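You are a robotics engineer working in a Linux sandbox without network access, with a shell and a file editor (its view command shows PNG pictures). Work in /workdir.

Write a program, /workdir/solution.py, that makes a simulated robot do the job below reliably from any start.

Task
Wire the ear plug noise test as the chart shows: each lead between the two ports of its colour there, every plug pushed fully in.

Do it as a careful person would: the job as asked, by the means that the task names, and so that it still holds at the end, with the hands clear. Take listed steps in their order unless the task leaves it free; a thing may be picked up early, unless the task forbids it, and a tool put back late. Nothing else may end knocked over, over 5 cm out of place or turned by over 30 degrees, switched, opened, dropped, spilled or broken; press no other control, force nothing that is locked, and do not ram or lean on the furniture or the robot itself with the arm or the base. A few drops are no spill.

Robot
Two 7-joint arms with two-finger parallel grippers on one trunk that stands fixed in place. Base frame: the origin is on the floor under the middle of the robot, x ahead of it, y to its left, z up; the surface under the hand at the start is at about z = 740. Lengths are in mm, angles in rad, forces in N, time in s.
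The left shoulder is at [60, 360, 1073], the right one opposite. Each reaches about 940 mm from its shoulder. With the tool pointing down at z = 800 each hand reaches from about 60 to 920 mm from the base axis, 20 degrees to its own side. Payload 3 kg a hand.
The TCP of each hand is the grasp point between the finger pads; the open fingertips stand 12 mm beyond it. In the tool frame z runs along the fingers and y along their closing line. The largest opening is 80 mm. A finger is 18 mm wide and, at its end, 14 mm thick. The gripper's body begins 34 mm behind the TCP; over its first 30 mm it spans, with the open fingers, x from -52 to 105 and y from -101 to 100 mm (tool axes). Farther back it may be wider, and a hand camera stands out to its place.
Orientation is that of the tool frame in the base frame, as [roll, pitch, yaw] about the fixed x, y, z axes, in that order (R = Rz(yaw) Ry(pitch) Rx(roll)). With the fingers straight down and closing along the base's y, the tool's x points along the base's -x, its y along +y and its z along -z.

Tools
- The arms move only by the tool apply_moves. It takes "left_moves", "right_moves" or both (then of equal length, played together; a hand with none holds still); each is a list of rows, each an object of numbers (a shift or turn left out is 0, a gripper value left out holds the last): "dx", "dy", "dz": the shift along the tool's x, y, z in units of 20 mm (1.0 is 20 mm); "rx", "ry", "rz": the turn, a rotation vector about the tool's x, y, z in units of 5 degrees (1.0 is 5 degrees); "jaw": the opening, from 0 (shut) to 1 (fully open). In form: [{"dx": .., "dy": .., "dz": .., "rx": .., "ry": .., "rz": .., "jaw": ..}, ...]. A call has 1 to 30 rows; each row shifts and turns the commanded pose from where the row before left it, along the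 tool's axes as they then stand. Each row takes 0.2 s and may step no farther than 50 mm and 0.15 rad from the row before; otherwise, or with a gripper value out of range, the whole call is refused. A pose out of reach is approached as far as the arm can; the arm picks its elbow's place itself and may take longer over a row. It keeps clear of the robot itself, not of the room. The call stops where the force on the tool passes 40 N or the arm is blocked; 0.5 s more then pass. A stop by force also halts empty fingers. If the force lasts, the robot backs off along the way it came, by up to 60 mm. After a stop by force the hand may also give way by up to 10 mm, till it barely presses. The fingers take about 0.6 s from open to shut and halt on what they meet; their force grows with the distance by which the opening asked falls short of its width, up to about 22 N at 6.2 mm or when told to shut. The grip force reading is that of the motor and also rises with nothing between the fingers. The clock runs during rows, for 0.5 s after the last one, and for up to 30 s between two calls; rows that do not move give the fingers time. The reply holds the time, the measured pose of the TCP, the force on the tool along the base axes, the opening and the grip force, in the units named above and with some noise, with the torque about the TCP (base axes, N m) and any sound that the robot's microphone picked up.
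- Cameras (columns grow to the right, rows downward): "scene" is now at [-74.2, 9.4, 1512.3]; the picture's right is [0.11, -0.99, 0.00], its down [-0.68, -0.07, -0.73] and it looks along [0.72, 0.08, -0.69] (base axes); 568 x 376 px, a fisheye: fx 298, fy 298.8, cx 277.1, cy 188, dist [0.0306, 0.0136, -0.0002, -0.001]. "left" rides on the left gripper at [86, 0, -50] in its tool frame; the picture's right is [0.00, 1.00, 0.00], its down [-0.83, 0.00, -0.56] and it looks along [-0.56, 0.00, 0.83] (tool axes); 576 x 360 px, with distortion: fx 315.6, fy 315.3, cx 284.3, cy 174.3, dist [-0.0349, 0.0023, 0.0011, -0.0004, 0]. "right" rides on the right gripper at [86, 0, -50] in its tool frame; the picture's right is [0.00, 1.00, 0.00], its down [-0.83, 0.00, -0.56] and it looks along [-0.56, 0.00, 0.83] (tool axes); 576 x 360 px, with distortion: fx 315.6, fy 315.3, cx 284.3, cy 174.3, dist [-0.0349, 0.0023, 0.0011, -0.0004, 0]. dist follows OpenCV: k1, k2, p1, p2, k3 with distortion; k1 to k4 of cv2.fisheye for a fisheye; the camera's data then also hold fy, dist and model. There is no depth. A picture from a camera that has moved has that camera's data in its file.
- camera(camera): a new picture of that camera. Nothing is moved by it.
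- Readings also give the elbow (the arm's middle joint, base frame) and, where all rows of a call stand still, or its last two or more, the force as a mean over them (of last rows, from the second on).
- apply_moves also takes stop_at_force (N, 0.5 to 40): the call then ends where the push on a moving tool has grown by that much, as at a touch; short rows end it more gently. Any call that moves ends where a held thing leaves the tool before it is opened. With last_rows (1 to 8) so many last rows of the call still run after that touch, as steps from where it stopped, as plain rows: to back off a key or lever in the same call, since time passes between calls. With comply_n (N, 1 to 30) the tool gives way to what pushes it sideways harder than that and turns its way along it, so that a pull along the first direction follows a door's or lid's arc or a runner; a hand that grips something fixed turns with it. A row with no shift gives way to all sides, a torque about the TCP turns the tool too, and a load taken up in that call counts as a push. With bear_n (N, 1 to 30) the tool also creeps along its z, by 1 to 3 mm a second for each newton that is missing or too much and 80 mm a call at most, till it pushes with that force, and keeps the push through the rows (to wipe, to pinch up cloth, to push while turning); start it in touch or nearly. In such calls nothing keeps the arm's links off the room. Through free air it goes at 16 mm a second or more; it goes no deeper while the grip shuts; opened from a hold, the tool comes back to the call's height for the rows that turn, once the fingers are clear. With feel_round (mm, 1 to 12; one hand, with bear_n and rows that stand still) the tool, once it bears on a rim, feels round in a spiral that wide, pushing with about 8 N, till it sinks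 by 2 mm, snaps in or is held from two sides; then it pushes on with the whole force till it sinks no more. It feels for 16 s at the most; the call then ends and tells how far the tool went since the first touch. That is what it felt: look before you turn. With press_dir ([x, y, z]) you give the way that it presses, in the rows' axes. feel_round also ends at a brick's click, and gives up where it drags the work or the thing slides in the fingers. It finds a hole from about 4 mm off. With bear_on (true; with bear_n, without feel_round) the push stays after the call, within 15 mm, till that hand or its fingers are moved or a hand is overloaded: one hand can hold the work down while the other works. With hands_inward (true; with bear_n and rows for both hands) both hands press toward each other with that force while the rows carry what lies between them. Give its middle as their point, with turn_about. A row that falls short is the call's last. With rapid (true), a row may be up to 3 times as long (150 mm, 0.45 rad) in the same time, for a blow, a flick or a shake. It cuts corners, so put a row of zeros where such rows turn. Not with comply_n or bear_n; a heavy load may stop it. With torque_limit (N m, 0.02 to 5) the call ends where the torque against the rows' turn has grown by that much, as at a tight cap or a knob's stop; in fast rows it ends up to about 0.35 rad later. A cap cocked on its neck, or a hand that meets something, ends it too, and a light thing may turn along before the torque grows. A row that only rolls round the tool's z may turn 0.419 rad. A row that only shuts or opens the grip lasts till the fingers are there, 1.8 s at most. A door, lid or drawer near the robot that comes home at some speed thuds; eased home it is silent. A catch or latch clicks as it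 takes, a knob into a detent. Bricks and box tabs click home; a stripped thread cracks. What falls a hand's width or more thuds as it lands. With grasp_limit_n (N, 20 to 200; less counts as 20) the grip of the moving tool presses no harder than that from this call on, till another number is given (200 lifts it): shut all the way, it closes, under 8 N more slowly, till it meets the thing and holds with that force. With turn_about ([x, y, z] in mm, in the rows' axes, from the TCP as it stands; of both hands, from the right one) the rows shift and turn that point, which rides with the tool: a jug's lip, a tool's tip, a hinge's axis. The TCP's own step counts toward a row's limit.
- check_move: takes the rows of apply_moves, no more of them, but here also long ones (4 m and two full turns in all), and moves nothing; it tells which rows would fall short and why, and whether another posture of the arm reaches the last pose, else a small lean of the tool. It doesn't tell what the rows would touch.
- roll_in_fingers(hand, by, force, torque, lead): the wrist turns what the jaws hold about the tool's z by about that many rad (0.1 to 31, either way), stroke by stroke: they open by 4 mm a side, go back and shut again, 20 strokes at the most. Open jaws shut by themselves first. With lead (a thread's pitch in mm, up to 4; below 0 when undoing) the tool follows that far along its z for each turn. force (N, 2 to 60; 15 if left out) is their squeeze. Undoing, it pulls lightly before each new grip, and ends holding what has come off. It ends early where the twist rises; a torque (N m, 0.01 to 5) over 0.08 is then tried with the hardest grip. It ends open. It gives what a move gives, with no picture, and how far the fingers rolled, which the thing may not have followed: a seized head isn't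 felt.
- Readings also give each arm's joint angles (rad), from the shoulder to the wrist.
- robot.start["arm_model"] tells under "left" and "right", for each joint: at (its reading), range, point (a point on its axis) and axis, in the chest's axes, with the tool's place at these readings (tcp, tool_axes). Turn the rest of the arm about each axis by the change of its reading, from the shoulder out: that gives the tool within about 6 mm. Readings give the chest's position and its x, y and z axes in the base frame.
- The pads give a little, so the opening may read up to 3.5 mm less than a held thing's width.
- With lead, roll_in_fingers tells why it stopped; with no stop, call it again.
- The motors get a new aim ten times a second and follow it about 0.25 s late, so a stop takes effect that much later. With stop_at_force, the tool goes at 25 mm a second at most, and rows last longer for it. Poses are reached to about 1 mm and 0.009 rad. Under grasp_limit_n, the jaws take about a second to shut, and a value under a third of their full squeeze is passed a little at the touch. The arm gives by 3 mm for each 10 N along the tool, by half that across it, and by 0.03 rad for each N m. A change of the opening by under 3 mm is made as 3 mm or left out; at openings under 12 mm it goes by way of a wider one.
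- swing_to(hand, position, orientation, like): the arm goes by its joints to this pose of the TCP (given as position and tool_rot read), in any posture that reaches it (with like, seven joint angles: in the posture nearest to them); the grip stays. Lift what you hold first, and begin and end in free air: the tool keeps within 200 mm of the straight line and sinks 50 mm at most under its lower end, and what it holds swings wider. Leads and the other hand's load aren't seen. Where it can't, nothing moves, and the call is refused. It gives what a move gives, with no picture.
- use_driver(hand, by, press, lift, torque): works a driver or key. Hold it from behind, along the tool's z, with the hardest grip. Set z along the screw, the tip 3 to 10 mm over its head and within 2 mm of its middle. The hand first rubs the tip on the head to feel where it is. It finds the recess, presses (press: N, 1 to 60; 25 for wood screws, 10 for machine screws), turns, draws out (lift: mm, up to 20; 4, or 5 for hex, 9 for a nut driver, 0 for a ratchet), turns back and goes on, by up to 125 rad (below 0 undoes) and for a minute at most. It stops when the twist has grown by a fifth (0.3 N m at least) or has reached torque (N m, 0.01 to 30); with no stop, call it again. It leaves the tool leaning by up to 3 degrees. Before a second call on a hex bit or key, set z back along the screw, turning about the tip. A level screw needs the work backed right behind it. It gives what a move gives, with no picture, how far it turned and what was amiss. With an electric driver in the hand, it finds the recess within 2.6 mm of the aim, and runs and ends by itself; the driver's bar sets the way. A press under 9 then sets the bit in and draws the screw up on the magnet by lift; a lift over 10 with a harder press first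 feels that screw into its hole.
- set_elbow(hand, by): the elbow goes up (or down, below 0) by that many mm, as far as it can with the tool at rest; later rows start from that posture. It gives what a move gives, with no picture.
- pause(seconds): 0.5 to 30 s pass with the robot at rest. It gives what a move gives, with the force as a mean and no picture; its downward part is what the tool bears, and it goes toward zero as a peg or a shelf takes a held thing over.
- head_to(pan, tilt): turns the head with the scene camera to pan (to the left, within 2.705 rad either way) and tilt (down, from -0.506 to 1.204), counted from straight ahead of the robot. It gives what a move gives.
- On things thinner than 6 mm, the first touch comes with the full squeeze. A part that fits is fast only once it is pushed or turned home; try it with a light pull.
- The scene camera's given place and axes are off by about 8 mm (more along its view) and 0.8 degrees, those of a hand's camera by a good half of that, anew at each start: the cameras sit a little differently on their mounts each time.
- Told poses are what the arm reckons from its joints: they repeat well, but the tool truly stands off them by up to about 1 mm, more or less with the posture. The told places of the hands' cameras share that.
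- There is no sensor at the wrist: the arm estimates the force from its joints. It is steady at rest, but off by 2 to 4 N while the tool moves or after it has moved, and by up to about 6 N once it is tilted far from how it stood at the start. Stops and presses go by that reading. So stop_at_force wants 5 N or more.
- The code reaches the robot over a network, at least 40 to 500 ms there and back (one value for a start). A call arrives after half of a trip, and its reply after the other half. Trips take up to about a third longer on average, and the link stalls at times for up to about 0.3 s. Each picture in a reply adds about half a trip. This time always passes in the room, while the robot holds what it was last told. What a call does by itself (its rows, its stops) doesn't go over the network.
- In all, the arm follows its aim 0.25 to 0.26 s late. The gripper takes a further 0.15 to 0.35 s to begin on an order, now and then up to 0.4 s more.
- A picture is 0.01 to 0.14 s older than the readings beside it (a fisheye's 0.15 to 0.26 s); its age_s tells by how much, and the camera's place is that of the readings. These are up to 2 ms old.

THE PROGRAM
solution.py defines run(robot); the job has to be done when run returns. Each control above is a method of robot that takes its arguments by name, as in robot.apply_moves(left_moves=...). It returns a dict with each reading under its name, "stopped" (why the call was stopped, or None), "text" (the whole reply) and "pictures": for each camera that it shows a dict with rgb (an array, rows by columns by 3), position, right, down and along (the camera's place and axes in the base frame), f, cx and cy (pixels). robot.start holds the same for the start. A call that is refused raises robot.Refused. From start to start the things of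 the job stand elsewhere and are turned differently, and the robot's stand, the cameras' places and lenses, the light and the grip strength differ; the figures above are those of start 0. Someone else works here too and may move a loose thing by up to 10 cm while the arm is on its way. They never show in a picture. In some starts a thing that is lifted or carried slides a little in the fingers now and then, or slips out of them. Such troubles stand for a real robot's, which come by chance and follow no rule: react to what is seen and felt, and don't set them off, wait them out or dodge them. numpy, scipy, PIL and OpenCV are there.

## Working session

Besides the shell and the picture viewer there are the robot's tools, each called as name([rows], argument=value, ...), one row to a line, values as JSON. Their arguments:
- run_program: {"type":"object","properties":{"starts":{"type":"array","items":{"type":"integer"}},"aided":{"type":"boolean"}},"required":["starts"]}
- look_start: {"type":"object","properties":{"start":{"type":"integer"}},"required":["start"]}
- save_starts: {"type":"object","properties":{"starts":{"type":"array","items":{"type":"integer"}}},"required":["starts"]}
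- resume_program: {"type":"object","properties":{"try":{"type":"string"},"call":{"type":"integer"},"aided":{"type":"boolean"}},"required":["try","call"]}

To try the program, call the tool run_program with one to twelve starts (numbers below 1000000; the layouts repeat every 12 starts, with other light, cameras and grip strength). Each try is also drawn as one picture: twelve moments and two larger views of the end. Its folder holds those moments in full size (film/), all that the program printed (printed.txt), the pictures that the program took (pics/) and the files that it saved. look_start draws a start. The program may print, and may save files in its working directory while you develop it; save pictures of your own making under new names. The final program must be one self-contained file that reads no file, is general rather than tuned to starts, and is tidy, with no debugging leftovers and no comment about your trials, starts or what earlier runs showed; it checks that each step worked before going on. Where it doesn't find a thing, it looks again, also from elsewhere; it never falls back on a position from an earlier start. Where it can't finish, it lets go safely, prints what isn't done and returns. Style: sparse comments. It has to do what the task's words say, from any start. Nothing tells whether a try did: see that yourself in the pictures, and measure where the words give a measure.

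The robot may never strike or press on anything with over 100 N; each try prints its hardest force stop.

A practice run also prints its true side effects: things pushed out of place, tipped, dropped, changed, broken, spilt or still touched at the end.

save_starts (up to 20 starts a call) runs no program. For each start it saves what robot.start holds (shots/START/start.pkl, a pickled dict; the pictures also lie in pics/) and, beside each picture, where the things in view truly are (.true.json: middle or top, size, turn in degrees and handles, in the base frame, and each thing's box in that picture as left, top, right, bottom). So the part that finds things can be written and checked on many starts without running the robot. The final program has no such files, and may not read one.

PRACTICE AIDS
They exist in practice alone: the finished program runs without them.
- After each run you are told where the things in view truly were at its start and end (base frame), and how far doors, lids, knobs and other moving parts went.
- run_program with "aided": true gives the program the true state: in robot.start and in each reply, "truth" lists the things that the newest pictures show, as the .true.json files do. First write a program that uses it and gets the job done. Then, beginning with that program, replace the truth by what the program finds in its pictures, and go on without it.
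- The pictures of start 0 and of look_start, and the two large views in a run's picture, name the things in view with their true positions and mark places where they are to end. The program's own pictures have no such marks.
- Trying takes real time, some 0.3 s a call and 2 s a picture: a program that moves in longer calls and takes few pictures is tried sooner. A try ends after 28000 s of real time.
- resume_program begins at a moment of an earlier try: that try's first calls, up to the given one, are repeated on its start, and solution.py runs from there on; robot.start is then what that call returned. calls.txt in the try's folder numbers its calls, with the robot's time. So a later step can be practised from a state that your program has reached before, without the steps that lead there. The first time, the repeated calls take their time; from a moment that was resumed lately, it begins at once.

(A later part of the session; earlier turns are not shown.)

```bash
cd /workdir && ls runs | tail -5 && ls runs/013_start5 && cat runs/013_start5/log.txt | head -150 && cat runs/013_start5/printed.txt | tail -30
```

```text
009_start3
010_start4
011_start4
012_start4
013_start5
calls.txt
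film
film.png
log.txt
map01_survey.jpg
map02_close.jpg
map03_survey.jpg
map04_close.jpg
map05_survey.jpg
map06_close.jpg
map07_survey.jpg
map08_close.jpg
map09_survey.jpg
map10_close.jpg
map11_survey.jpg
map12_close.jpg
map13_survey.jpg
map14_close.jpg
map15_survey.jpg
map16_close.jpg
map17_survey.jpg
map18_close.jpg
map19_survey.jpg
map20_close.jpg
map21_survey.jpg
map22_close.jpg
pics
printed.txt
solution.py
   play 9 {} [ 219.9 -379.6 1180.1] F [1.4 1.9 0.3] op 80.0  
   play 3 {} [ 399.8  379.5 1149.1] F [-0.4 -0.6  0.4] op 80.0  
  picture 1 scene mount [0.0, 0.0, 0.0, 0.0, 0.0, 0.0]
   play 7 {} [ 677.4  379.7 1020.8] F [ 0.7 -1.1  1.6] op 80.0  
  picture 2 left mount [0.0, 0.0, 0.0, 0.0, 0.0, 0.0]
   play 5 {} [ 522.3  223.4 1020.4] F [ 0.8 -0.4 -0.6] op 80.0  
  picture 3 left mount [0.0, 0.0, 0.0, 0.0, 0.0, 0.0]
   play 5 {} [ 367.9   65.9 1019.4] F [ 1.  -1.8  0.9] op 80.0  
  picture 4 left mount [0.0, 0.0, 0.0, 0.0, 0.0, 0.0]
   play 2 {} [ 332.7  101.  1019.4] F [ 0.3 -2.1 -0.2] op 80.0  
  picture 5 left mount [0.0, 0.0, 0.0, 0.0, 0.0, 0.0]
   play 5 {} [ 487.   257.4 1020. ] F [-0.7 -1.   1.4] op 80.0  
  picture 6 left mount [0.0, 0.0, 0.0, 0.0, 0.0, 0.0]
   play 5 {} [ 640.9  414.4 1019.4] F [-0.3 -0.1  0.6] op 80.0  
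  picture 7 left mount [0.0, 0.0, 0.0, 0.0, 0.0, 0.0]
   play 3 {} [ 712.2  345.3 1021.3] F [-0.6 -1.2  0. ] op 80.0  
  picture 8 left mount [0.0, 0.0, 0.0, 0.0, 0.0, 0.0]
   play 5 {} [ 557.8  188.2 1019.7] F [-0.3 -1.1  1. ] op 80.0  
  picture 9 left mount [0.0, 0.0, 0.0, 0.0, 0.0, 0.0]
   play 5 {} [ 402.9   31.3 1019.9] F [-0.2 -1.   1. ] op 80.0  
  picture 10 left mount [0.0, 0.0, 0.0, 0.0, 0.0, 0.0]
   play 6 {} [337.  -54.9 865.5] F [-0.4 -0.2 -0.1] op 80.0  
  picture 11 left mount [0.0, 0.0, 0.0, 0.0, 0.0, 0.0]
   play 5 {} [477.2  87.7 865.2] F [-0.2 -1.1  0.2] op 80.0  
  picture 12 left mount [0.0, 0.0, 0.0, 0.0, 0.0, 0.0]
   play 5 {} [497.2 106.9 865. ] F [-0.8 -1.  -0.2] op 80.0  
  picture 13 left mount [0.0, 0.0, 0.0, 0.0, 0.0, 0.0]
   play 5 {} [636.8 248.8 864.8] F [-1.2  0.   0.3] op 80.0  
  picture 14 left mount [0.0, 0.0, 0.0, 0.0, 0.0, 0.0]
   play 5 {} [656.9 269.4 864.5] F [-0.4  1.2 -0.6] op 80.0  
  picture 15 left mount [0.0, 0.0, 0.0, 0.0, 0.0, 0.0]
   play 5 {} [797.1 410.6 864.9] F [-0.6 -0.7  1.2] op 80.0  
  picture 16 left mount [0.0, 0.0, 0.0, 0.0, 0.0, 0.0]
sockets [2, 5, 5, 6, 6, 6, 6, 3] mount [-2.1  0.7 -6.2] [ 2.5  6.3 -3.3]
  level meter [599.5  43.7 780.3] -45.0
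  speaker [848.9 285.  780.3] -45.6
  test ears [740.1 190.  780.1] -49.2
  battery pack [454.6 -84.2 780.4] -40.1
   play 9 {} [ 547.2  178.5 1009.1] F [-0.8 -0.7  0.1] op 80.0  
  picture 17 left mount [-2.0756000259334892, 0.6628692673236218, -6.166647281158304, 0.004438798350077448, 0.011016690107386259, -0.005744071852385632]
   play 8 {} [ 380.3   65.6 1019.4] F [ 0.9 -1.3  0.3] op 80.0  
  picture 18 left mount [-2.0756000259334892, 0.6628692673236218, -6.166647281158304, 0.004438798350077448, 0.011016690107386259, -0.005744071852385632]
   play 5 {} [ 538.3  216.8 1019.7] F [-0.3 -0.9  0.7] op 80.0  
  picture 19 left mount [-2.0756000259334892, 0.6628692673236218, -6.166647281158304, 0.004438798350077448, 0.011016690107386259, -0.005744071852385632]
   play 5 {} [ 696.4  370.1 1018.9] F [ 1.7 -0.9  1.9] op 80.0  
  picture 20 left mount [-2.0756000259334892, 0.6628692673236218, -6.166647281158304, 0.004438798350077448, 0.011016690107386259, -0.005744071852385632]
MAP map01_survey clock 55.0
options [('red', 182, 110, 47, 0.69), ('red', -277, 88, -134, 0.67), ('yellow', 288, 155, 37, 0.71), ('yellow', -170, 162, -134, 0.66), ('green', 157, 215, 49, 0.75), ('green', -301, 171, -129, 0.74), ('blue', 238, 56, 43, 0.66), ('blue', -222, 55, -138, 0.66)] [('red', 4.3, 'Pinch'), ('red', 4.7, 'Pinch'), ('yellow', 5.7, 'Pose'), ('yellow', 5.7, 'Pose'), ('green', 6.5, 'Pose'), ('green', 6.5, 'Pose'), ('blue', 4.0, 'Pinch'), ('blue', 3.9, 'Pinch')]
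   play 10 {} [489.1  26.6 894.5] F [-0.3  1.   0.5] op 80.0  
  picture 21 left mount [-2.0756000259334892, 0.6628692673236218, -6.166647281158304, 0.004438798350077448, 0.011016690107386259, -0.005744071852385632]
MAP map02_close clock 59.8
  lay at left -204 out 224 deg -136 cost 1.3 room 94
  pinch -157.0 55.0 Pinch(pose=Pose(place=array([501.8,  29.4, 754.6]), deg=np.float64(-74.1999619199224), tilt=24), opening=np.float64(57.11222024473679), overhang=np.float64(40.0), forward=True, cost=np.float64(2.979673172582272))
   play 2 {} [500.9  28.4 904.5] F [-0.9  0.7 -0.6] op 56.9  
   play 1 {} [500.9  28.4 904.4] F [-0.9  0.8 -0.6] op 56.9  
   play 13 {'stop_at_force': 9} [501.   28.6 775.8] F [-0.9  0.9  0.8] op 56.9  
   play 1 {} [501.   28.6 774. ] F [-0.8  0.6  0.5] op 56.9  
   play 1 {} [501.9  29.  775.2] F [-0.5  0.6  0.5] op 56.9  
   play 1 {} [501.7  29.9 774.1] F [-0.5  0.7  0.6] op 56.9  
   play 1 {} [502.   28.8 775.2] F [-0.2  0.9  0.5] op 56.9  
   play 12 {'stop_at_force': 6} [501.5  29.4 755. ] F [-0.9  0.6  0.7] op 56.9  stopped in row 12 (left hand): the force on the tool changed by as much as was asked; the 
  down: off [-0.3  0.   0.4]
   play 1 {} [501.5  29.4 755.2] F [-0.8  0.4  0.7] op 2.1  
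   play 17 {} [369.2 137.  860.7] F [-0.4 -0.5 -0.1] op 1.8  
  picture 22 left mount [-2.0756000259334892, 0.6628692673236218, -6.166647281158304, 0.004438798350077448, 0.011016690107386259, -0.005744071852385632]
   play 7 {} [384.1 152.  780.9] F [0.2 0.6 0.8] op 1.8  
   play 5 {'stop_at_force': 8} [389.6 156.4 758.2] F [ 0.7 -0.3  0.1] op 1.8  
   play 1 {} [389.6 156.3 758.3] F [ 0.7 -0.2  0. ] op 15.9  
   play 2 {} [389.3 156.5 840.1] F [-0.2  0.   0.2] op 15.9  
   play 12 {} [ 380.8   66.5 1019.4] F [-0.1 -0.5  1.5] op 15.9  
  picture 23 left mount [-2.0756000259334892, 0.6628692673236218, -6.166647281158304, 0.004438798350077448, 0.011016690107386259, -0.005744071852385632]
   play 5 {} [ 539.2  218.3 1019.1] F [ 0.8 -0.5  0.2] op 15.9  
  picture 24 left mount [-2.0756000259334892, 0.6628692673236218, -6.166647281158304, 0.004438798350077448, 0.011016690107386259, -0.005744071852385632]
   play 5 {} [ 697.4  371.6 1019.7] F [ 1.  -0.7  0.7] op 15.9  
  picture 25 left mount [-2.0756000259334892, 0.6628692673236218, -6.166647281158304, 0.004438798350077448, 0.011016690107386259, -0.005744071852385632]
MAP map03_survey clock 97.1
options [('red', 182, 110, 47, 0.69), ('red', -277, 87, -134, 0.67), ('yellow', 287, 155, 37, 0.7), ('yellow', -170, 161, -133, 0.67), ('green', 157, 214, 49, 0.74), ('green', -300, 171, -129, 0.74), ('blue', -216, 240, -147, 0.74), ('blue', 183, 51, 0, 0.66)] [('red', 5.2, 'Pinch'), ('red', 4.5, 'Pinch'), ('yellow', 5.7, 'Pose'), ('yellow', 5.7, 'Pose'), ('green', 6.5, 'Pose'), ('green', 6.5, 'Pose'), ('blue', 6.2, 'Pose'), ('blue', 7.2, 'Pinch')]
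   play 12 {} [411.4 -17.8 864.9] F [-0.1 -0.1  0.5] op 80.0  
  picture 26 left mount [-2.0756000259334892, 0.6628692673236218, -6.166647281158304, 0.004438798350077448, 0.011016690107386259, -0.005744071852385632]
MAP map04_close clock 103.0
  lay at left -134 out 119 deg -114 cost 1.0 room 23
  pinch -233.0 89.0 Pinch(pose=Pose(place=array([423.4,   1.9, 753.1]), deg=np.float64(-107.99999999999983), tilt=8), opening=np.float64(24.94420663122735), overhang=np.float64(20.0), forward=True, cost=np.float64(1.0524898998203935))
   play 1 {} [423.9   1.7 873.1] F [-0.9  0.8 -0.1] op 24.4  
   play 1 {} [423.9   1.8 873.2] F [-0.9  0.8 -0.1] op 24.4  
   play 10 {'stop_at_force': 9} [423.8   2.3 775. ] F [0.6 0.6 0.8] op 24.4  
   play 1 {} [424.1   2.5 773.2] F [0.4 0.9 0.7] op 24.4  
   play 1 {} [423.9   2.4 773.3] F [0.3 0.9 0.7] op 24.4  
   play 1 {} [423.    1.2 773. ] F [0.6 0.7 0.6] op 24.4  
   play 1 {} [422.9   2.5 773. ] F [0.3 0.3 0.4] op 24.4  
   play 12 {'stop_at_force': 6} [423.8   2.  753.6] F [-0.1  1.1  1.1] op 24.4  stopped in row 12 (left hand): the force on the tool changed by as much as was asked; the 
  down: off [0.4 0.1 0.5]
   play 1 {} [423.8   2.  753.6] F [-0.1  1.1  0.9] op 2.9  
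   play 13 {} [479.4 105.3 841.5] F [-0.5  1.4  0.7] op 2.7  
  picture 27 left mount [-2.0756000259334892, 0.6628692673236218, -6.166647281158304, 0.004438798350077448, 0.011016690107386259, -0.005744071852385632]
   play 6 {} [484.5 118.2 780.7] F [-0.2  0.1  0.3] op 2.7  
   play 5 {'stop_at_force': 8} [487.1 123.3 759.1] F [-0.4 -1.2  0.5] op 2.7  
   play 1 {} [487.1 123.3 759.2] F [-0.3 -1.2  0.8] op 15.7  
   play 2 {} [486.5 123.4 839.1] F [-0.1 -0.4  0. ] op 15.7  
   play 9 {} [ 379.7   65.7 1020.3] F [1.  0.  0.1] op 15.7  
  picture 28 left mount [-2.0756000259334892, 0.6628692673236218, -6.166647281158304, 0.004438798350077448, 0.011016690107386259, -0.005744071852385632]
   play 5 {} [ 538.2  218.6 1020.1] F [-0.7 -0.5  1.2] op 15.7  
  picture 29 left mount [-2.0756000259334892, 0.6628692673236218, -6.166647281158304, 0.004438798350077448, 0.011016690107386259, -0.005744071852385632]
   play 5 {} [ 696.1  370.9 1020.4] F [0.7 0.  0.4] op 15.7  
  picture 30 left mount [-2.0756000259334892, 0.6628692673236218, -6.166647281158304, 0.004438798350077448, 0.011016690107386259, -0.005744071852385632]
MAP map05_survey clock 136.0
options [('red', -128, 98, -72, 0.71), ('red', 184, 96, 21, 0.66), ('yellow', 288, 155, 36, 0.7), ('yellow', -171, 162, -133, 0.66), ('green', 157, 214, 49, 0.74), ('green', -301, 171, -129, 0.73), ('blue', -215, 242, -144, 0.75), ('blue', 184, 54, -7, 0.66)] [('red', 6.4, 'Pose'), ('yellow', 5.7, 'Pose'), ('yellow', 5.7, 'Pose'), ('green', 6.5, 'Pose'), ('green', 6.5, 'Pose'), ('blue', 6.2, 'Pose'), ('blue', 8.0, 'Pinch')]
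   play 11 {} [761.3 417.2 850.2] F [-0.1 -0.3 -0.1] op 79.8  
  picture 31 left mount [-2.0756000259334892, 0.6628692673236218, -6.166647281158304, 0.004438798350077448, 0.011016690107386259, -0.005744071852385632]
MAP map06_close clock 141.0
  grip yellow Pose(place=array([742.4, 404. , 754.9]), deg=np.float64(37.0), tilt=31.0) -> speaker INPUT
   play 3 {} [742.6 404.2 844.3] F [-0.8  0.2 -0.4] op 19.2  
   play 1 {} [742.7 404.8 800.1] F [ 0.  -0.2  0.4] op 19.2  
   play 3 {'stop_at_force': 9} [742.7 404.5 776.7] F [ 0.6 -0.2  0.8] op 19.2  
   play 1 {} [742.5 404.7 774.4] F [0.8 0.2 1.1] op 19.2  
   play 1 {} [742.5 403.7 775.6] F [0.7 0.7 0.9] op 19.2  
   play 1 {} [742.5 403.8 774.5] F [0.7 0.5 1.1] op 19.2  
   play 12 {'stop_at_force': 6} [742.3 404.5 755.5] F [-1.3 -1.5  0.9] op 19.2  stopped in row 12 (left hand): the force on the tool changed by as much as was asked; the 
  down: off [-0.1  0.5  0.6]
   play 1 {} [742.3 404.6 755.5] F [-0.4 -1.   0.3] op 10.5  
  picture 32 left mount [-2.0756000259334892, 0.6628692673236218, -6.166647281158304, 0.004438798350077448, 0.011016690107386259, -0.005744071852385632]
   play 21 {} [774.1 361.2 819.4] F [-0.9  0.8  0. ] op 10.5  
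  picture 33 left mount [-2.0756000259334892, 0.6628692673236218, -6.166647281158304, 0.004438798350077448, 0.011016690107386259, -0.005744071852385632]
  ring off left 0.17 up 0.56 like 0.81 score 0.49
   play 3 {} [810.5 325.  790.3] F [-0.1  0.6  0.1] op 10.5  
   play 1 {} [817.3 317.5 789.1] F [-0.9  1.3 -0.3] op 10.5  
   play 1 {} [817.4 317.4 789.8] F [-0.8  1.2 -0.1] op 10.5  
   play 11 {'stop_at_force': 6} [823.3 311.6 789.5] F [-2.5 -0.2 -2.9] op 10.5  stopped in row 10 (left hand): the force on the tool changed by as much as was asked; the 
  poke 0 depth 4.1 side 0.1 up -0.2
   play 7 {'stop_at_force': 22} [831.1 306.9 790.2] F [-8.7  5.9 -1.9] op 10.5  
  push depth -1.0 None F -10.3
   play 2 {'stop_at_force': 22} [832.2 305.9 790.3] F [-13.8   6.6  -0.9] op 10.5  
  push depth 0.4 None F -14.4
   play 2 {'stop_at_force': 22} [835.1 302.1 790. ] F [-10.8   6.2  -0.7] op 10.7 snap 
  push depth 5.2 snap F -12.0
   play 1 {} [835.1 302.1 790.1] F [-2.3  0.1  0.1] op 22.6  
   play 7 {} [800.  332.9 859.5] F [-1.   1.8 -1.1] op 22.6  
   play 1 {} [799.2 336.9 860.9] F [-1.2  0.8 -0.6] op 22.6  
  picture 34 left mount [-2.0756000259334892, 0.6628692673236218, -6.166647281158304, 0.004438798350077448, 0.011016690107386259, -0.005744071852385632]
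   play 6 {} [ 696.3  371.2 1020.4] F [ 0.3 -1.   0.4] op 22.6  
  picture 35 left mount [-2.0756000259334892, 0.6628692673236218, -6.166647281158304, 0.004438798350077448, 0.011016690107386259, -0.005744071852385632]
   play 5 {} [ 537.4  218.5 1019.5] F [0.4 0.7 0.1] op 22.6  
  picture 36 left mount [-2.0756000259334892, 0.6628692673236218, -6.166647281158304, 0.004438798350077448, 0.011016690107386259, -0.005744071852385632]
   play 5 {} [ 377.7   66.9 1019.4] F [-0.1 -0.1  0.5] op 22.6  
   play 1 {} [ 380.8   64.7 1019.5] F [ 0.5 -0.4  0. ] op 22.6  
  picture 37 left mount [-2.0756000259334892, 0.6628692673236218, -6.166647281158304, 0.004438798350077448, 0.011016690107386259, -0.005744071852385632]
MAP map07_survey clock 181.3
options [('red', -127, 97, -76, 0.71), ('red', 185, 94, 18, 0.67), ('yellow', -114, 169, -138, 0.71), ('green', 157, 214, 49, 0.75), ('green', -301, 171, -128, 0.73), ('blue', -215, 239, -145, 0.73), ('blue', 182, 52, -6, 0.65)] [('red', 6.4, 'Pose'), ('yellow', -4.2, 'Pinch'), ('green', 6.5, 'Pose'), ('green', 6.5, 'Pose'), ('blue', 6.2, 'Pose')]
   play 13 {} [460.1 146.2 848.8] F [ 0.9 -0.8  0.6] op 80.0  
  picture 38 left mount [-2.0756000259334892, 0.6628692673236218, -6.166647281158304, 0.004438798350077448, 0.011016690107386259, -0.005744071852385632]
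MAP map08_close clock 186.4
Setback: the hand did not get to where it was sent
Traceback (most recent call last):
  File "solution.py", line 1079, in run
    job.work()
    ~~~~~~~~^^
  File "solution.py", line 1053, in work
    self.survey()
    ~~~~~~~~~~~^^
  File "solution.py", line 885, in survey
    self.table = TableMap(self.overview(**where), bench)
                          ~~~~~~~~~~~~~^^^^^^^^^
  File "solution.py", line 815, in overview
    return [self.look(Pose(self.bench.point(left, out, TABLE + 280), self.bench.deg, -12.0)) for left in lefts]
            ~~~~~~~~~^^^^^^^^^^^^^^^^^^^^^^^^^^^^^^^^^^^^^^^^^^^^^^^^^^^^^^^^^^^^^^^^^^^^^^^
  File "solution.py", line 797, in look
    self.travel(pose, opening)
    ~~~~~~~~~~~^^^^^^^^^^^^^^^
  File "solution.py", line 791, in travel
    self.hand.go(here)
    ~~~~~~~~~~~~^^^^^^
  File "solution.py", line 624, in go
    raise Setback("the hand did not get to where it was sent")
<run_path>.Setback: the hand did not get to where it was sent
```

```bash
cd /workdir && wc -l src/*.py && cat src/a_geom.py src/d_bench.py src/e_map.py
```

```text
  154 src/a_geom.py
   48 src/b_sock.py
   87 src/c_row.py
   72 src/d_bench.py
  128 src/e_map.py
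   18 src/f_chart.py
  138 src/g_hand.py
  117 src/h_plan.py
  328 src/i_job.py
 1090 total
"""Wire the ear plug noise test: four leads, eight plugs, as the chart shows."""
from collections import Counter, namedtuple
from itertools import product

import cv2
import numpy as np
from scipy import ndimage
from scipy.optimize import least_squares
from scipy.spatial.transform import Rotation

UP = np.array([0.0, 0.0, 1.0])
TABLE = 740.0
SOCKET_HEIGHT = 40.5
RING = 10.0
BODY = 30.0
RELIEF = 10.0
CABLE_RADIUS = 2.2
CABLE_LENGTH = 390.0

Kind = namedtuple("Kind", "radius pin")
JACK, MINI, POWER = Kind(7.5, 30.0), Kind(6.0, 14.0), Kind(6.0, 10.0)

# Name, width, depth, height and sockets (name, place to the left of the middle, plug), from left to right.
DEVICES = (
    ("speaker", 90, 100, 153, (("INPUT", 0, MINI),)),
    ("test ears", 130, 100, 94, (("LEFT", 30, JACK), ("RIGHT", -30, JACK))),
    ("level meter", 220, 108, 118, (("TONE", 78, MINI), ("LEFT", 26, JACK), ("RIGHT", -26, JACK), ("POWER", -78, POWER))),
    ("battery pack", 90, 110, 88, (("POWER", 0, POWER),)),
)

# Hue, hue tolerance (degrees) and full strength in log chroma.
PIGMENTS = {"red": (35, 18, 1.3), "yellow": (84, 11, 1.6), "green": (172, 28, 0.62), "blue": (243, 22, 1.1)}


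class Setback(Exception):
    """A step did not work; the job goes on from a new look."""


np.set_printoptions(precision=1, suppress=True, linewidth=200)  #DBG
def log(*a, quiet=False):  #DBG
    with open('log.txt', 'a') as f: print(*a, file=f)  #DBG
def heading(deg):
    a = np.radians(deg)
    return np.stack([np.cos(a), np.sin(a), np.zeros_like(a)], -1)


def bearing(v):
    return float(np.degrees(np.arctan2(v[1], v[0])))


def wrap(deg):
    return (deg + 180.0) % 360.0 - 180.0


def at_height(p, z):
    return np.array([p[0], p[1], z], float)


def tool(deg, tilt):
    """Tool axes with the fingers leaning by `tilt` toward the bearing `deg`, the camera trailing."""
    angles = np.stack(np.broadcast_arrays(deg, np.negative(tilt)), -1)
    return Rotation.from_euler("ZY", angles, degrees=True).as_matrix() @ np.diag([-1.0, 1.0, -1.0])


def chroma(rgb):
    """Colour without brightness, taking the lighter half of the picture as grey."""
    r, g, b = np.moveaxis(np.log(cv2.GaussianBlur(rgb, (0, 0), 0.7) + 4), -1, 0)
    c = np.dstack([0.866 * (r - g), (r + g) / 2 - b])
    return c - np.median(c[g >= np.median(g)], 0)


def stand_out(c, width):
    """Chroma less that of the surroundings, so that only narrow things keep theirs."""
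    coded = np.clip(c * 100 + 128, 0, 255).astype(np.uint8)
    return c - (np.dstack([cv2.medianBlur(coded[..., i].copy(), width) for i in (0, 1)]) - 127.5) / 100


def tint(c, colour):
    """How strongly the chroma `c` shows a colour: about 1 on it, 0.3 at its edge."""
    hue, tolerance, full = PIGMENTS[colour]
    off = np.abs(wrap(np.degrees(np.arctan2(c[..., 1], c[..., 0])) - hue))
    return (np.hypot(c[..., 0], c[..., 1]) / full * np.clip(3 - 2 * off / tolerance, 0, 1)).astype(np.float32)


class View:
    """A picture with its camera; `mount` is the shared correction of the camera's told place."""

    def __init__(self, pic, mount):
        self.pic, self.mount = pic, mount
        self.rgb = np.asarray(pic["rgb"], np.float32)
        self.log = np.log(cv2.GaussianBlur(self.rgb.mean(2), (0, 0), 0.6) + 8)
        self.chroma = chroma(self.rgb)
        self.told = np.array(pic["position"], float)
        self.told_axes = Rotation.from_matrix(np.column_stack([pic["right"], pic["down"], pic["along"]])).as_matrix()
        self.dist = np.array(pic["dist"], float)
        self.fisheye = pic["model"] == "fisheye"
        self.K = np.array([[pic["f"], 0, pic["cx"]], [0, pic["fy"], pic["cy"]], [0, 0, 1]], float)

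    @property
    def eye(self):
        return self.told + self.told_axes @ self.mount[:3]

    @property
    def axes(self):
        return self.told_axes @ Rotation.from_rotvec(self.mount[3:]).as_matrix()

    def project(self, points):
        q = (np.asarray(points, float) - self.eye) @ self.axes
        x, y, z, k = q[..., 0], q[..., 1], q[..., 2], self.dist
        if self.fisheye:
            r = np.maximum(np.hypot(x, y), 1e-9)
            t = np.arctan2(r, z)
            s = t * (1 + t**2 * (k[0] + t**2 * (k[1] + t**2 * (k[2] + t**2 * k[3])))) / r
            a, b = x * s, y * s
        else:
            z = np.maximum(z, 0.3 * np.hypot(x, y) + 1e-3)
            x, y = x / z, y / z
            r2 = np.minimum(x * x + y * y, 3.0)
            s = 1 + r2 * (k[0] + r2 * (k[1] + r2 * k[4]))
            a = x * s + 2 * k[2] * x * y + k[3] * (r2 + 2 * x * x)
            b = y * s + k[2] * (r2 + 2 * y * y) + 2 * k[3] * x * y
        return np.stack([self.K[0, 0] * a + self.K[0, 2], self.K[1, 1] * b + self.K[1, 2]], -1)

    def rays(self, pixels):
        undistort = cv2.fisheye.undistortPoints if self.fisheye else cv2.undistortPoints
        xy = undistort(np.asarray(pixels, float).reshape(-1, 1, 2), self.K, self.dist)[:, 0]
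        d = np.column_stack([xy, np.ones(len(xy))]) @ self.axes.T
        return d / np.linalg.norm(d, axis=1, keepdims=True)

    def on_plane(self, pixels, point, normal):
        d = self.rays(pixels)
        return self.eye + d * ((point - self.eye) @ normal / (d @ normal))[:, None]

    def shows(self, points, margin=4):
        """True where points fall in the picture, clear of the band that the fingers may cover."""
        u, v = np.moveaxis(self.project(points), -1, 0)
        h, w = self.log.shape
        return (u > margin) & (u < w - margin) & (v > margin) & (v < (h if self.fisheye else 0.77 * h) - margin)

    def sample(self, image, points):
        return lookup(image, self.project(points))


def lookup(image, pixels):
    flat = np.asarray(pixels, np.float32).reshape(-1, 2)
    padded = np.zeros((-(-len(flat) // 1024) * 1024, 2), np.float32)
    padded[:len(flat)] = flat
    out = cv2.remap(image, padded.reshape(-1, 1024, 2), None, cv2.INTER_LINEAR, borderMode=cv2.BORDER_REPLICATE)
    return out.reshape((-1,) + image.shape[2:])[:len(flat)].reshape(pixels.shape[:-1] + image.shape[2:])


def lattice(origin, ex, xs, ey, ys):
    return origin + np.asarray(xs)[None, :, None] * ex + np.asarray(ys)[:, None, None] * ey



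class Socket:
    def __init__(self, device, name, offset, kind):
        self.device, self.offset, self.kind = device, offset, kind
        self.name = f"{device.name} {name}"
        self.colour, self.filled = None, False

    @property
    def place(self):
        return self.device.face + self.offset * heading(self.device.deg + 90)

    def out(self, mm):
        return self.place - mm * heading(self.device.deg)


class Device:
    def __init__(self, name, width, depth, height, sockets):
        self.name, self.width, self.depth, self.height = name, width, depth, height
        self.sockets = [Socket(self, *s) for s in sockets]
        self.face, self.deg = None, None


class Block(namedtuple("Block", "front deg width depth low high")):
    """An upright box, given by the middle of its front and the bearing into it."""

    def distance(self, points):
        """How far points are from the box, or from the column beneath it; negative inside."""
        q = points - self.front
        side = np.abs(q @ heading(self.deg + 90)) - self.width / 2
        deep = np.abs(q @ heading(self.deg) - self.depth / 2) - self.depth / 2
        return np.maximum(np.maximum(side, deep), points[..., 2] - self.high)

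    def corners(self):
        return np.array([at_height(self.front + s * self.width / 2 * heading(self.deg + 90) + d * heading(self.deg), z)
                         for s in (-1, 1) for d in (0, self.depth) for z in (self.low, self.high)])


class Bench:
    """The row of devices; `middle` lies on the line of their faces and `deg` is the bearing into them."""

    def __init__(self, middle, deg):
        self.middle, self.deg = middle, deg
        self.devices = [Device(*d) for d in DEVICES]
        self.sockets = [s for d in self.devices for s in d.sockets]

    def point(self, left, out, z):
        return at_height(self.middle + left * heading(self.deg + 90) - out * heading(self.deg), z)

    def left(self, points):
        return (points - self.middle) @ heading(self.deg + 90)

    def out(self, points):
        return (self.middle - points) @ heading(self.deg)

    def align(self, places):
        """Lays the row's line through these places of sockets."""
        self.deg -= np.degrees(np.arctan(np.polyfit(self.left(places), -self.out(places), 1)[0]))
        along = self.left(places)
        self.middle = self.point((along.min() + along.max()) / 2, self.out(places).mean(), TABLE)

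    def blocks(self):
        found = [Block(d.face, d.deg, d.width, d.depth, TABLE, TABLE + d.height) for d in self.devices if d.face is not None]
        chart, reach = Block(self.point(0, -95, TABLE), self.deg, 700, 100, TABLE, TABLE + 400), BODY + RELIEF
        return found + [chart] + [Block(s.out(reach), s.device.deg, 17, reach, s.place[2] - 8.5, s.place[2] + 8.5)
                                  for s in self.sockets if s.filled]

    def distance(self, points):
        return np.min([block.distance(points) for block in self.blocks()], 0)

    def pair(self, colour):
        return [s for s in self.sockets if s.colour == colour]


Plug = namedtuple("Plug", "colour middle deg score cable")


def outline_score(view, colour, middles, degs, radius):
    """How well level plug bodies at these poses fit the edge of their colour in a picture (1 at best)."""
    axis = heading(degs)[:, None]
    sight = (middles - view.eye)[:, None]
    side = np.cross(axis, sight)
    side /= np.linalg.norm(side, axis=2, keepdims=True)
    rim = np.cross(side, axis)
    rim *= -np.sign(np.sum(rim * sight, 2, keepdims=True) * np.sum(axis * sight, 2, keepdims=True) + 1e-9)
    run, arc = np.linspace(-0.9, 0.9, 8), np.radians(np.linspace(25, 155, 6))
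    on_axis = np.concatenate([run, run, np.ones(6), -np.ones(6)])[:, None]
    on_side = np.concatenate([np.ones(8), -np.ones(8), np.cos(arc), np.cos(arc)])[:, None]
    on_rim = np.concatenate([np.zeros(16), np.sin(arc), -np.sin(arc)])[:, None]
    outward = np.where(np.abs(on_axis) == 1, on_axis * axis, on_side * side)
    edge = middles[:, None] + on_axis * BODY / 2 * axis + radius * (on_side * side + on_rim * rim)
    steps = np.array([0.5, 1.2, 2.2, 3.4])
    points = edge[:, :, None] + outward[:, :, None] * np.concatenate([-steps, steps])[:, None]
    cover = np.clip(tint(view.sample(view.chroma, points), colour) / 0.6, 0, 1)
    return (cover[..., :4] - cover[..., 4:]).mean((1, 2))


def fit_plug(view, colour, start, radius):
    """Middle, bearing of the pin and score of the plug that lies near `start`."""
    middle, deg = at_height(start, TABLE + radius), 0.0
    for shift, turns in ((3.0, np.arange(0, 180, 15)), (1.5, 5 * np.arange(-2, 3)), (0.5, 2 * np.arange(-2, 3)),
                         (0.2, 0.7 * np.arange(-2, 3))):
        dx, dy, turn = (g.ravel() for g in np.meshgrid(np.arange(-2, 3), np.arange(-2, 3), turns))
        middles = middle + shift * np.column_stack([dx, dy, 0 * dx])
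        scores = outline_score(view, colour, middles, deg + turn, radius)
        middle, deg = middles[scores.argmax()], deg + turn[scores.argmax()]

    def tail(d):
        """Evidence of the dark relief and of the cable on the side that `d` points to."""
        cable = lattice(middle, heading(d + 90), np.arange(-7, 7.1), heading(d), np.arange(28, 40, 2.0))
        relief = lattice(middle, heading(d + 90), np.arange(-2.5, 2.6), heading(d), np.arange(18, 23.0))
        return tint(view.sample(view.chroma, cable), colour).max(1).mean() - 0.6 * view.sample(view.log, relief).mean()

    return middle, wrap(deg + 180 * (tail(deg) > tail(deg + 180))), scores.max()


class TableMap:
    """The leads as they lie before the devices, at 1 mm a cell, each cell from its nearest picture."""

    def __init__(self, views, bench):
        self.views, self.bench = views, bench
        self.corner = np.array([-520.0, -40.0])
        self.points = lattice(bench.point(*self.corner, TABLE + 3), heading(bench.deg + 90), np.arange(1040),
                              -heading(bench.deg), np.arange(400))
        nearest = np.full(self.points.shape[:2], np.inf)
        self.source = np.full(nearest.shape, -1)
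        c = np.zeros(nearest.shape + (2,), np.float32)
        for i, view in enumerate(views):
            distance = np.linalg.norm(self.points - view.eye, axis=2)
            take = view.shows(self.points) & ~self.hidden(view) & (distance < nearest)
            nearest[take], self.source[take] = distance[take], i
            c[take] = view.sample(view.chroma, self.points[take])
        narrow = stand_out(c, 51)
        self.tints = {k: np.minimum(tint(narrow, k), tint(c, k)) for k in PIGMENTS}
        self.plugs = [p for colour in PIGMENTS for p in self.find_plugs(colour)]
        self.gaps = {k: self.gap_to(self.cells_of(k)) for k in PIGMENTS}

    def cell(self, points):
        return np.stack([self.bench.left(points), self.bench.out(points)], -1) - self.corner

    def at(self, image, points):
        return lookup(image, self.cell(points))

    def draw(self, mask, points):
        cv2.fillConvexPoly(mask, cv2.convexHull(np.round(self.cell(points)).astype(np.int32)), 1)

    def hidden(self, view):
        mask = np.zeros(self.points.shape[:2], np.uint8)
        for block in self.bench.blocks():
            rays = block.corners() - view.eye
            self.draw(mask, view.eye + rays * ((TABLE - view.eye[2]) / np.minimum(rays[:, 2], -20))[:, None])
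        return cv2.dilate(mask, np.ones((5, 5), np.uint8)) > 0

    def footprint(self, plugs):
        mask = np.zeros(self.points.shape[:2], np.uint8)
        for plug in plugs:
            kind = self.bench.pair(plug.colour)[0].kind
            for back, front, half in ((-BODY / 2, BODY / 2, kind.radius), (-BODY / 2 - RELIEF, BODY / 2 + kind.pin, 3.5)):
                self.draw(mask, lattice(plug.middle, heading(plug.deg), [back, front],
                                        heading(plug.deg + 90), [-half, half]).reshape(-1, 3))
        return mask > 0

    def cells_of(self, colour):
        labels, _ = ndimage.label(self.tints[colour] > 0.24, np.ones((3, 3)))
        large = np.bincount(labels.ravel()) > 25
        return (large[labels] & (labels > 0)) | self.footprint([p for p in self.plugs if p.colour == colour])

    @staticmethod
    def gap_to(mask):
        return np.minimum(cv2.distanceTransform((~mask).astype(np.uint8), cv2.DIST_L2, 5), 500)

    def gap(self, but=None):
        """Distance of each cell from the nearest lead, leaving out the one of colour `but`."""
        return np.min([g for colour, g in self.gaps.items() if colour != but], 0)

    def find_plugs(self, colour):
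        pair = self.bench.pair(colour)
        rows, cols = peaks(cv2.GaussianBlur(np.clip(self.tints[colour] / 0.6, 0, 1), (0, 0), 4.5), 21, 0.42)
        found = []
        for r, k in zip(rows[:7], cols[:7]):
            if self.source[r, k] >= 0:
                found.append(fit_plug(self.views[self.source[r, k]], colour, self.points[r, k], pair[0].kind.radius))
        plugs = []
        for middle, deg, score in sorted(found, key=lambda f: -f[2]):
            if score > 0.42 and all(np.linalg.norm(middle - p.middle) > 11 for p in plugs):
                plugs.append(Plug(colour, middle, deg, score, self.trace(colour, middle, deg)))
        return plugs[:sum(not s.filled for s in pair)]

    def trace(self, colour, middle, deg):
        """Points of the cable, 4 mm apart, from the end of a plug's relief on."""
        image = cv2.GaussianBlur(np.minimum(self.tints[colour], 0.8), (0, 0), 1.0)
        deg, turns, ahead = deg + 180, np.arange(-30, 31, 2.0), np.arange(3.0, 16.0, 2.0)
        path, blind = [at_height(middle + (BODY / 2 + RELIEF) * heading(deg), TABLE + CABLE_RADIUS)], 0
        while len(path) < 75 and blind < 6:
            support = self.at(image, path[-1] + heading(deg + turns)[:, None] * ahead[:, None]).mean(1)
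            best = np.argmax(support - 0.002 * np.abs(turns))
            deg += turns[best]
            path.append(path[-1] + 4 * heading(deg))
            blind = 0 if self.at(image, path[-1]) > 0.15 else blind + 1
        return np.array(path[:len(path) - blind])
```

```bash
cd /workdir && cat src/g_hand.py src/h_plan.py
```

```text
Pose = namedtuple("Pose", "place deg tilt")

SHOULDER = np.array([60.0, 360.0, 1073.0])
WRIST_RANGE = (-195.0, 88.0)


def wrist_turn(deg):
    """The same bearing, counted so that the wrist never turns through its stop."""
    return wrap(deg - np.mean(WRIST_RANGE)) + np.mean(WRIST_RANGE)


def within_reach(places, degs, tilts):
    wrists = places - 215 * tool(degs, tilts)[..., 2]
    degs = wrist_turn(degs)
    return (degs > WRIST_RANGE[0]) & (degs < WRIST_RANGE[1]) & (np.linalg.norm(wrists - SHOULDER, axis=-1) < 790)


def shifted(pose, by):
    return pose._replace(place=pose.place + by)


def fingertip_drop(tilt):
    return 12 * np.cos(np.radians(tilt)) + 9 * np.abs(np.sin(np.radians(tilt)))


def hand_outline(opening):
    """Points on the gripper, its side box, its camera and the wrist, in tool axes."""
    def spread(sections, ys):
        return [(x, y, z) for x, z in sections for y in ys]

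    half = opening / 2
    ring = np.radians(np.arange(0, 360, 20))
    return np.array(spread([(-20, -34), (20, -34), (-30, -70), (30, -70), (-30, -100)], np.linspace(-101, 101, 25))
                    + spread([(-52, -41), (-36, -41), (-52, -63), (-52, -85)], np.linspace(-20, 20, 5))
                    + spread([(93, -48), (105, -67), (72, -62), (87, -82), (55, -90)], (-15, 0, 15))
                    + spread([(-9, 12), (9, 12), (-10, -3), (10, -3)], (-half - 15, -half, half, half + 15))
                    + spread([(-11, -18), (11, -18)], (-half - 26, -half - 13, -half, half, half + 13, half + 26))
                    + [(45 * np.cos(a), 45 * np.sin(a), z) for a in ring for z in (-112, -140, -170)])


def clearance(bench, places, degs, tilts, opening):
    """The gap between the hand at each of these poses and the devices with their plugs."""
    points = np.asarray(places)[..., None, :] + hand_outline(opening) @ np.swapaxes(tool(degs, tilts), -1, -2)
    return bench.distance(points).min(-1)


class Hand:
    def __init__(self, robot, side):
        self.robot, self.side, self.reply = robot, side, robot.start
        self.aim = self.place, self.axes
        self.pose = Pose(self.place, bearing(np.cross(self.axes[:, 1], UP)), 0.0)

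    def read(self, name):
        return np.array(self.reply[f"{self.side}_{name}"], float)

    @property
    def place(self):
        return self.read("position")

    @property
    def axes(self):
        return Rotation.from_euler("xyz", self.read("tool_rot")).as_matrix()

    @property
    def opening(self):
        return float(self.read("opening"))

    def rows(self, poses, step, turn=0.14):
        (place, axes), last, rows = self.aim, self.pose._replace(place=self.aim[0]), []
        for pose in poses:
            sweep = wrist_turn(pose.deg) - wrist_turn(last.deg)
            parts = int(np.ceil(max(np.linalg.norm(pose.place - last.place) / step,
                                    np.radians(np.hypot(sweep, pose.tilt - last.tilt)) / turn, 1)))
            for f in np.arange(1, parts + 1) / parts:
                shift = last.place + f * (pose.place - last.place) - place
                goal = tool(last.deg + f * sweep, last.tilt + f * (pose.tilt - last.tilt))
                spin = Rotation.from_matrix(axes.T @ goal).as_rotvec()
                pieces = int(np.linalg.norm(spin) / (turn + 0.005)) + 1
                for _ in range(pieces):
                    numbers = np.concatenate([axes.T @ shift / 20, np.degrees(spin) / 5]) / pieces
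                    rows.append(dict(zip(("dx", "dy", "dz", "rx", "ry", "rz"), numbers.tolist())))
                    place, axes = place + shift / pieces, axes @ Rotation.from_rotvec(spin / pieces).as_matrix()
            last = pose
        return rows

    def play(self, rows, **options):
        for i in range(0, len(rows), 30):
            self.reply = self.robot.apply_moves(**{f"{self.side}_moves": rows[i:i + 30]}, **options)
            log('   play', len(rows), options, self.place, 'F', self.read('contact_force'), 'op', self.opening, self.reply.get('heard', ''), str(self.reply['stopped'] or '')[:90], quiet=True)  #DBG
            if self.reply["stopped"]:
                return False
        return True

    def can_reach(self, pose):
        rows = self.rows([pose], 150, 0.4)
        return "fall short" not in self.robot.check_move(**{f"{self.side}_moves": rows})["text"]

    def go(self, *poses, opening=None, step=45):
        """Moves through free air; raises Setback if the hand doesn't get there."""
        for _ in range(3):
            rows = self.rows(poses, step)
            if opening is not None:
                rows[0]["jaw"] = opening / 80
            arrived = self.play(rows)
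            self.pose, poses = poses[-1], poses[-1:]
            self.aim = self.pose.place, tool(self.pose.deg, self.pose.tilt)
            turned_off = Rotation.from_matrix(self.axes.T @ self.aim[1]).magnitude()
            if arrived and np.linalg.norm(self.place - self.pose.place) < 2.2 and turned_off < 0.02:
                return
            self.aim = self.place, self.axes
            if not arrived:
                break
        deg = bearing(np.cross(self.axes[:, 1], UP))
        self.pose = Pose(self.place, deg, np.degrees(np.arctan2(self.axes[:, 2] @ heading(deg), -self.axes[2, 2])))
        raise Setback("the hand did not get to where it was sent")

    def settle(self, pose):
        """Goes to a pose and takes out what the arm's own tracking leaves over."""
        self.go(pose, step=20)
        for _ in range(3):
            if np.linalg.norm(self.place - pose.place) > 0.5:
                self.aim = self.place, self.aim[1]
                self.go(pose)

    def feel(self, by, force, step=2.0):
        """Moves straight until the push has grown by `force`; tells whether it did."""
        start = self.aim[0]
        free = self.play(self.rows([self.pose._replace(place=start + by)], step), stop_at_force=force)
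        done = 1.0 if free else (self.place - start) @ by / (by @ by)
        self.aim = start + done * by, self.aim[1]
        self.pose = self.pose._replace(place=self.aim[0])
        return not free

    def grip(self, opening):
        self.play([{"jaw": opening / 80}])
        return self.opening


GRIP_TILT = 31.0
GRIP_BACK = 27.0
TAIL = BODY + RELIEF - GRIP_BACK

Pinch = namedtuple("Pinch", "pose opening overhang forward cost")


def grip_opening(kind):
    return 2 * kind.radius + 7


def patch(places, degs, ahead, half):
    """Points that cover a rectangle on the table round each place; `ahead` is its range along the bearing."""
    xs, ys = np.meshgrid(np.linspace(*ahead, int((ahead[1] - ahead[0]) / 5) + 2), np.linspace(-half, half, int(half / 2.5) + 2))
    return (np.asarray(places)[..., None, :] + xs.reshape(-1, 1) * heading(degs)[..., None, :]
            + ys.reshape(-1, 1) * heading(np.add(degs, 90))[..., None, :])


def under_fingers(places, degs, ahead, opening):
    side = heading(np.add(degs, 90)) * (opening / 2 + 7)
    return np.concatenate([patch(places + side, degs, ahead, 7), patch(places - side, degs, ahead, 7)], -2)


def plan_grip(table, plug):
    """The pose in which the fingers take a plug ready for its socket, or None if something is in the way."""
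    kind = table.bench.pair(plug.colour)[0].kind
    opening = grip_opening(kind)
    place = at_height(plug.middle - (GRIP_BACK - BODY / 2) * heading(plug.deg), TABLE + fingertip_drop(GRIP_TILT))
    pose = Pose(place, plug.deg, GRIP_TILT)
    other_plugs = table.gap_to(table.footprint([p for p in table.plugs if p is not plug]))
    over = patch(place, plug.deg, (-TAIL, GRIP_BACK + kind.pin), 0)
    clear = (within_reach(*pose) and clearance(table.bench, *pose, opening) > 4
             and table.at(table.gap(plug.colour), patch(place, plug.deg, (-6, 9), opening / 2 + 14)).min() > 0.5
             and table.at(table.gap(), under_fingers(place, plug.deg, (-6, 9), opening + 3)).min() > 0
             and table.at(other_plugs, patch(place, plug.deg, (-12, 16), opening / 2 + 16)).min() > 0.5
             and table.at(other_plugs, patch(place, plug.deg, (-122, -90), 15)).min() > 2
             and all(table.at(table.tints[k], over).max() < 0.45 for k in PIGMENTS if k != plug.colour))
    return pose if clear else None


def plan_pinch(table, plug, avoid):
    """The best way to take a plug's cable; a skewed pinch keeps the wide gripper off the devices."""
    index = np.arange(3, min(len(plug.cable) - 2, 62))
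    if not len(index):
        return None
    toward = plug.cable[index - 2] - plug.cable[index + 2]
    toward = np.degrees(np.arctan2(toward[:, 1], toward[:, 0]))
    any_gap, other_gap = table.gap(), table.gap(plug.colour)
    plug_gap = table.gap_to(table.footprint(table.plugs))
    shunned = sum(1.5 * (np.linalg.norm(plug.cable[index, :2] - spot[:2], axis=1) < 14) for spot in avoid)
    best = None
    for skew, back, tilt in product((0, 25, -25, 45, -45, 58, -58, 69, -69), (0, 180), (8, 16, 24)):
        opening = min(2 * (9 * np.sin(np.radians(abs(skew))) + 7.5) / np.cos(np.radians(skew)), 80)
        places = plug.cable[index] + UP * (fingertip_drop(tilt) - CABLE_RADIUS)
        degs = toward + skew + back
        room = clearance(table.bench, places, degs, tilt, opening)
        landing = table.at(any_gap, under_fingers(places, degs, (-8, 8), opening)).min(1)
        between = patch(places, degs, (-9, 9), opening / 2 + 14)
        free = np.minimum(table.at(other_gap, between), table.at(plug_gap, between)).min(1)
        cost = (index / 9 + (skew / 55) ** 2 + tilt / 100 + shunned
                + np.clip(1 - room / 12, 0, 1) + np.clip(1 - landing / 4, 0, 1) + np.clip(1 - free / 5, 0, 1))
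        cost[(room < 2.5) | (landing < 0.7) | (free < 1) | ~within_reach(places, degs, tilt)] = np.inf
        i = cost.argmin()
        if np.isfinite(cost[i]) and (best is None or cost[i] < best.cost):
            best = Pinch(Pose(places[i], degs[i], tilt), opening, 4.0 * index[i], not back, cost[i])
    return best


def anchor(bench, colour):
    """Where the cable leaves the end that is plugged in, if one is."""
    return next((s.out(BODY + RELIEF + 25) for s in bench.pair(colour) if s.filled), None)


def plan_lay(table, plug, pinch, socket, limits):
    """The pose for letting go of a pinched cable so that its plug lies free to be gripped."""
    bench, kind = table.bench, socket.kind
    low, high = limits
    left, out, degs = (g.ravel() for g in np.meshgrid(np.arange(low[0], high[0], 14), np.arange(56, high[1], 7),
                                                      bench.deg + np.arange(-90, 91, 22.5)))
    spots = bench.point(0, 0, TABLE + fingertip_drop(GRIP_TILT)) + np.outer(left, heading(bench.deg + 90)) - np.outer(out, heading(bench.deg))
    ends = spots - (TAIL + pinch.overhang) * heading(degs)
    turns = degs + (0 if pinch.forward else 180)
    tips = spots + (GRIP_BACK + kind.pin) * heading(degs)
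    fixed = anchor(bench, plug.colour)
    keep = within_reach(spots, degs, GRIP_TILT) & within_reach(ends, turns, 0) & (bench.distance(tips) > 18)
    for points in (ends, tips):
        keep &= (bench.left(points) > low[0]) & (bench.left(points) < high[0]) & (bench.out(points) < high[1])
    if fixed is not None:
        keep &= np.linalg.norm(ends - fixed, axis=1) < CABLE_LENGTH - pinch.overhang - 70
    spots, degs, ends, turns = spots[keep], degs[keep], ends[keep], turns[keep]

    others = table.gap(plug.colour)
    plugs = table.gap_to(table.footprint([p for p in table.plugs if p is not plug]))
    root = plug.cable[-1] if fixed is None else fixed - 60 * heading(bench.deg)
    pull = ends - root
    bend = np.abs(wrap(np.degrees(np.arctan2(pull[:, 1], pull[:, 0])) - degs))

    def crowding(image, ahead, half, wanted):
        return np.clip(1 - table.at(image, patch(spots, degs, ahead, half)).min(1) / wanted, 0, 1)

    cost = (4 * crowding(others, (-6, 9), kind.radius + 18, 12) + 2 * crowding(others, (9, GRIP_BACK), 5, 8)
            + 0.5 * crowding(others, (GRIP_BACK, GRIP_BACK + kind.pin), 0, 8)
            + 3 * crowding(plugs, (-TAIL - pinch.overhang - 50, GRIP_BACK + kind.pin), 0, 30)
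            + 2 * crowding(plugs, (-122, -90), 0, 35) + 1.2 * (bend / 90) ** 2
            + np.linalg.norm(spots - plug.middle, axis=1) / 200 + np.abs(bench.left(spots) - bench.left(socket.place)) / 500)
    order = np.argsort(cost)[:1500]
    spots, degs, ends, turns, cost = spots[order], degs[order], ends[order], turns[order], cost[order]
    room = np.minimum(*(clearance(bench, spots, degs + off, GRIP_TILT, 22) for off in (-15, 15)))
    cost = cost + 3 * np.clip(1 - room / 20, 0, 2)
    cost[clearance(bench, ends, turns, 8, 16) < 10] = np.inf
    if not np.isfinite(cost).any():
        return None
    i = cost.argmin()
    log('  lay at left %.0f out %.0f deg %.0f cost %.1f room %.0f' % (bench.left(spots[i]), bench.out(spots[i]), degs[i], cost[i], room[i]))  #DBG
    return Pose(at_height(ends[i], TABLE + 19), turns[i], 8.0)
```

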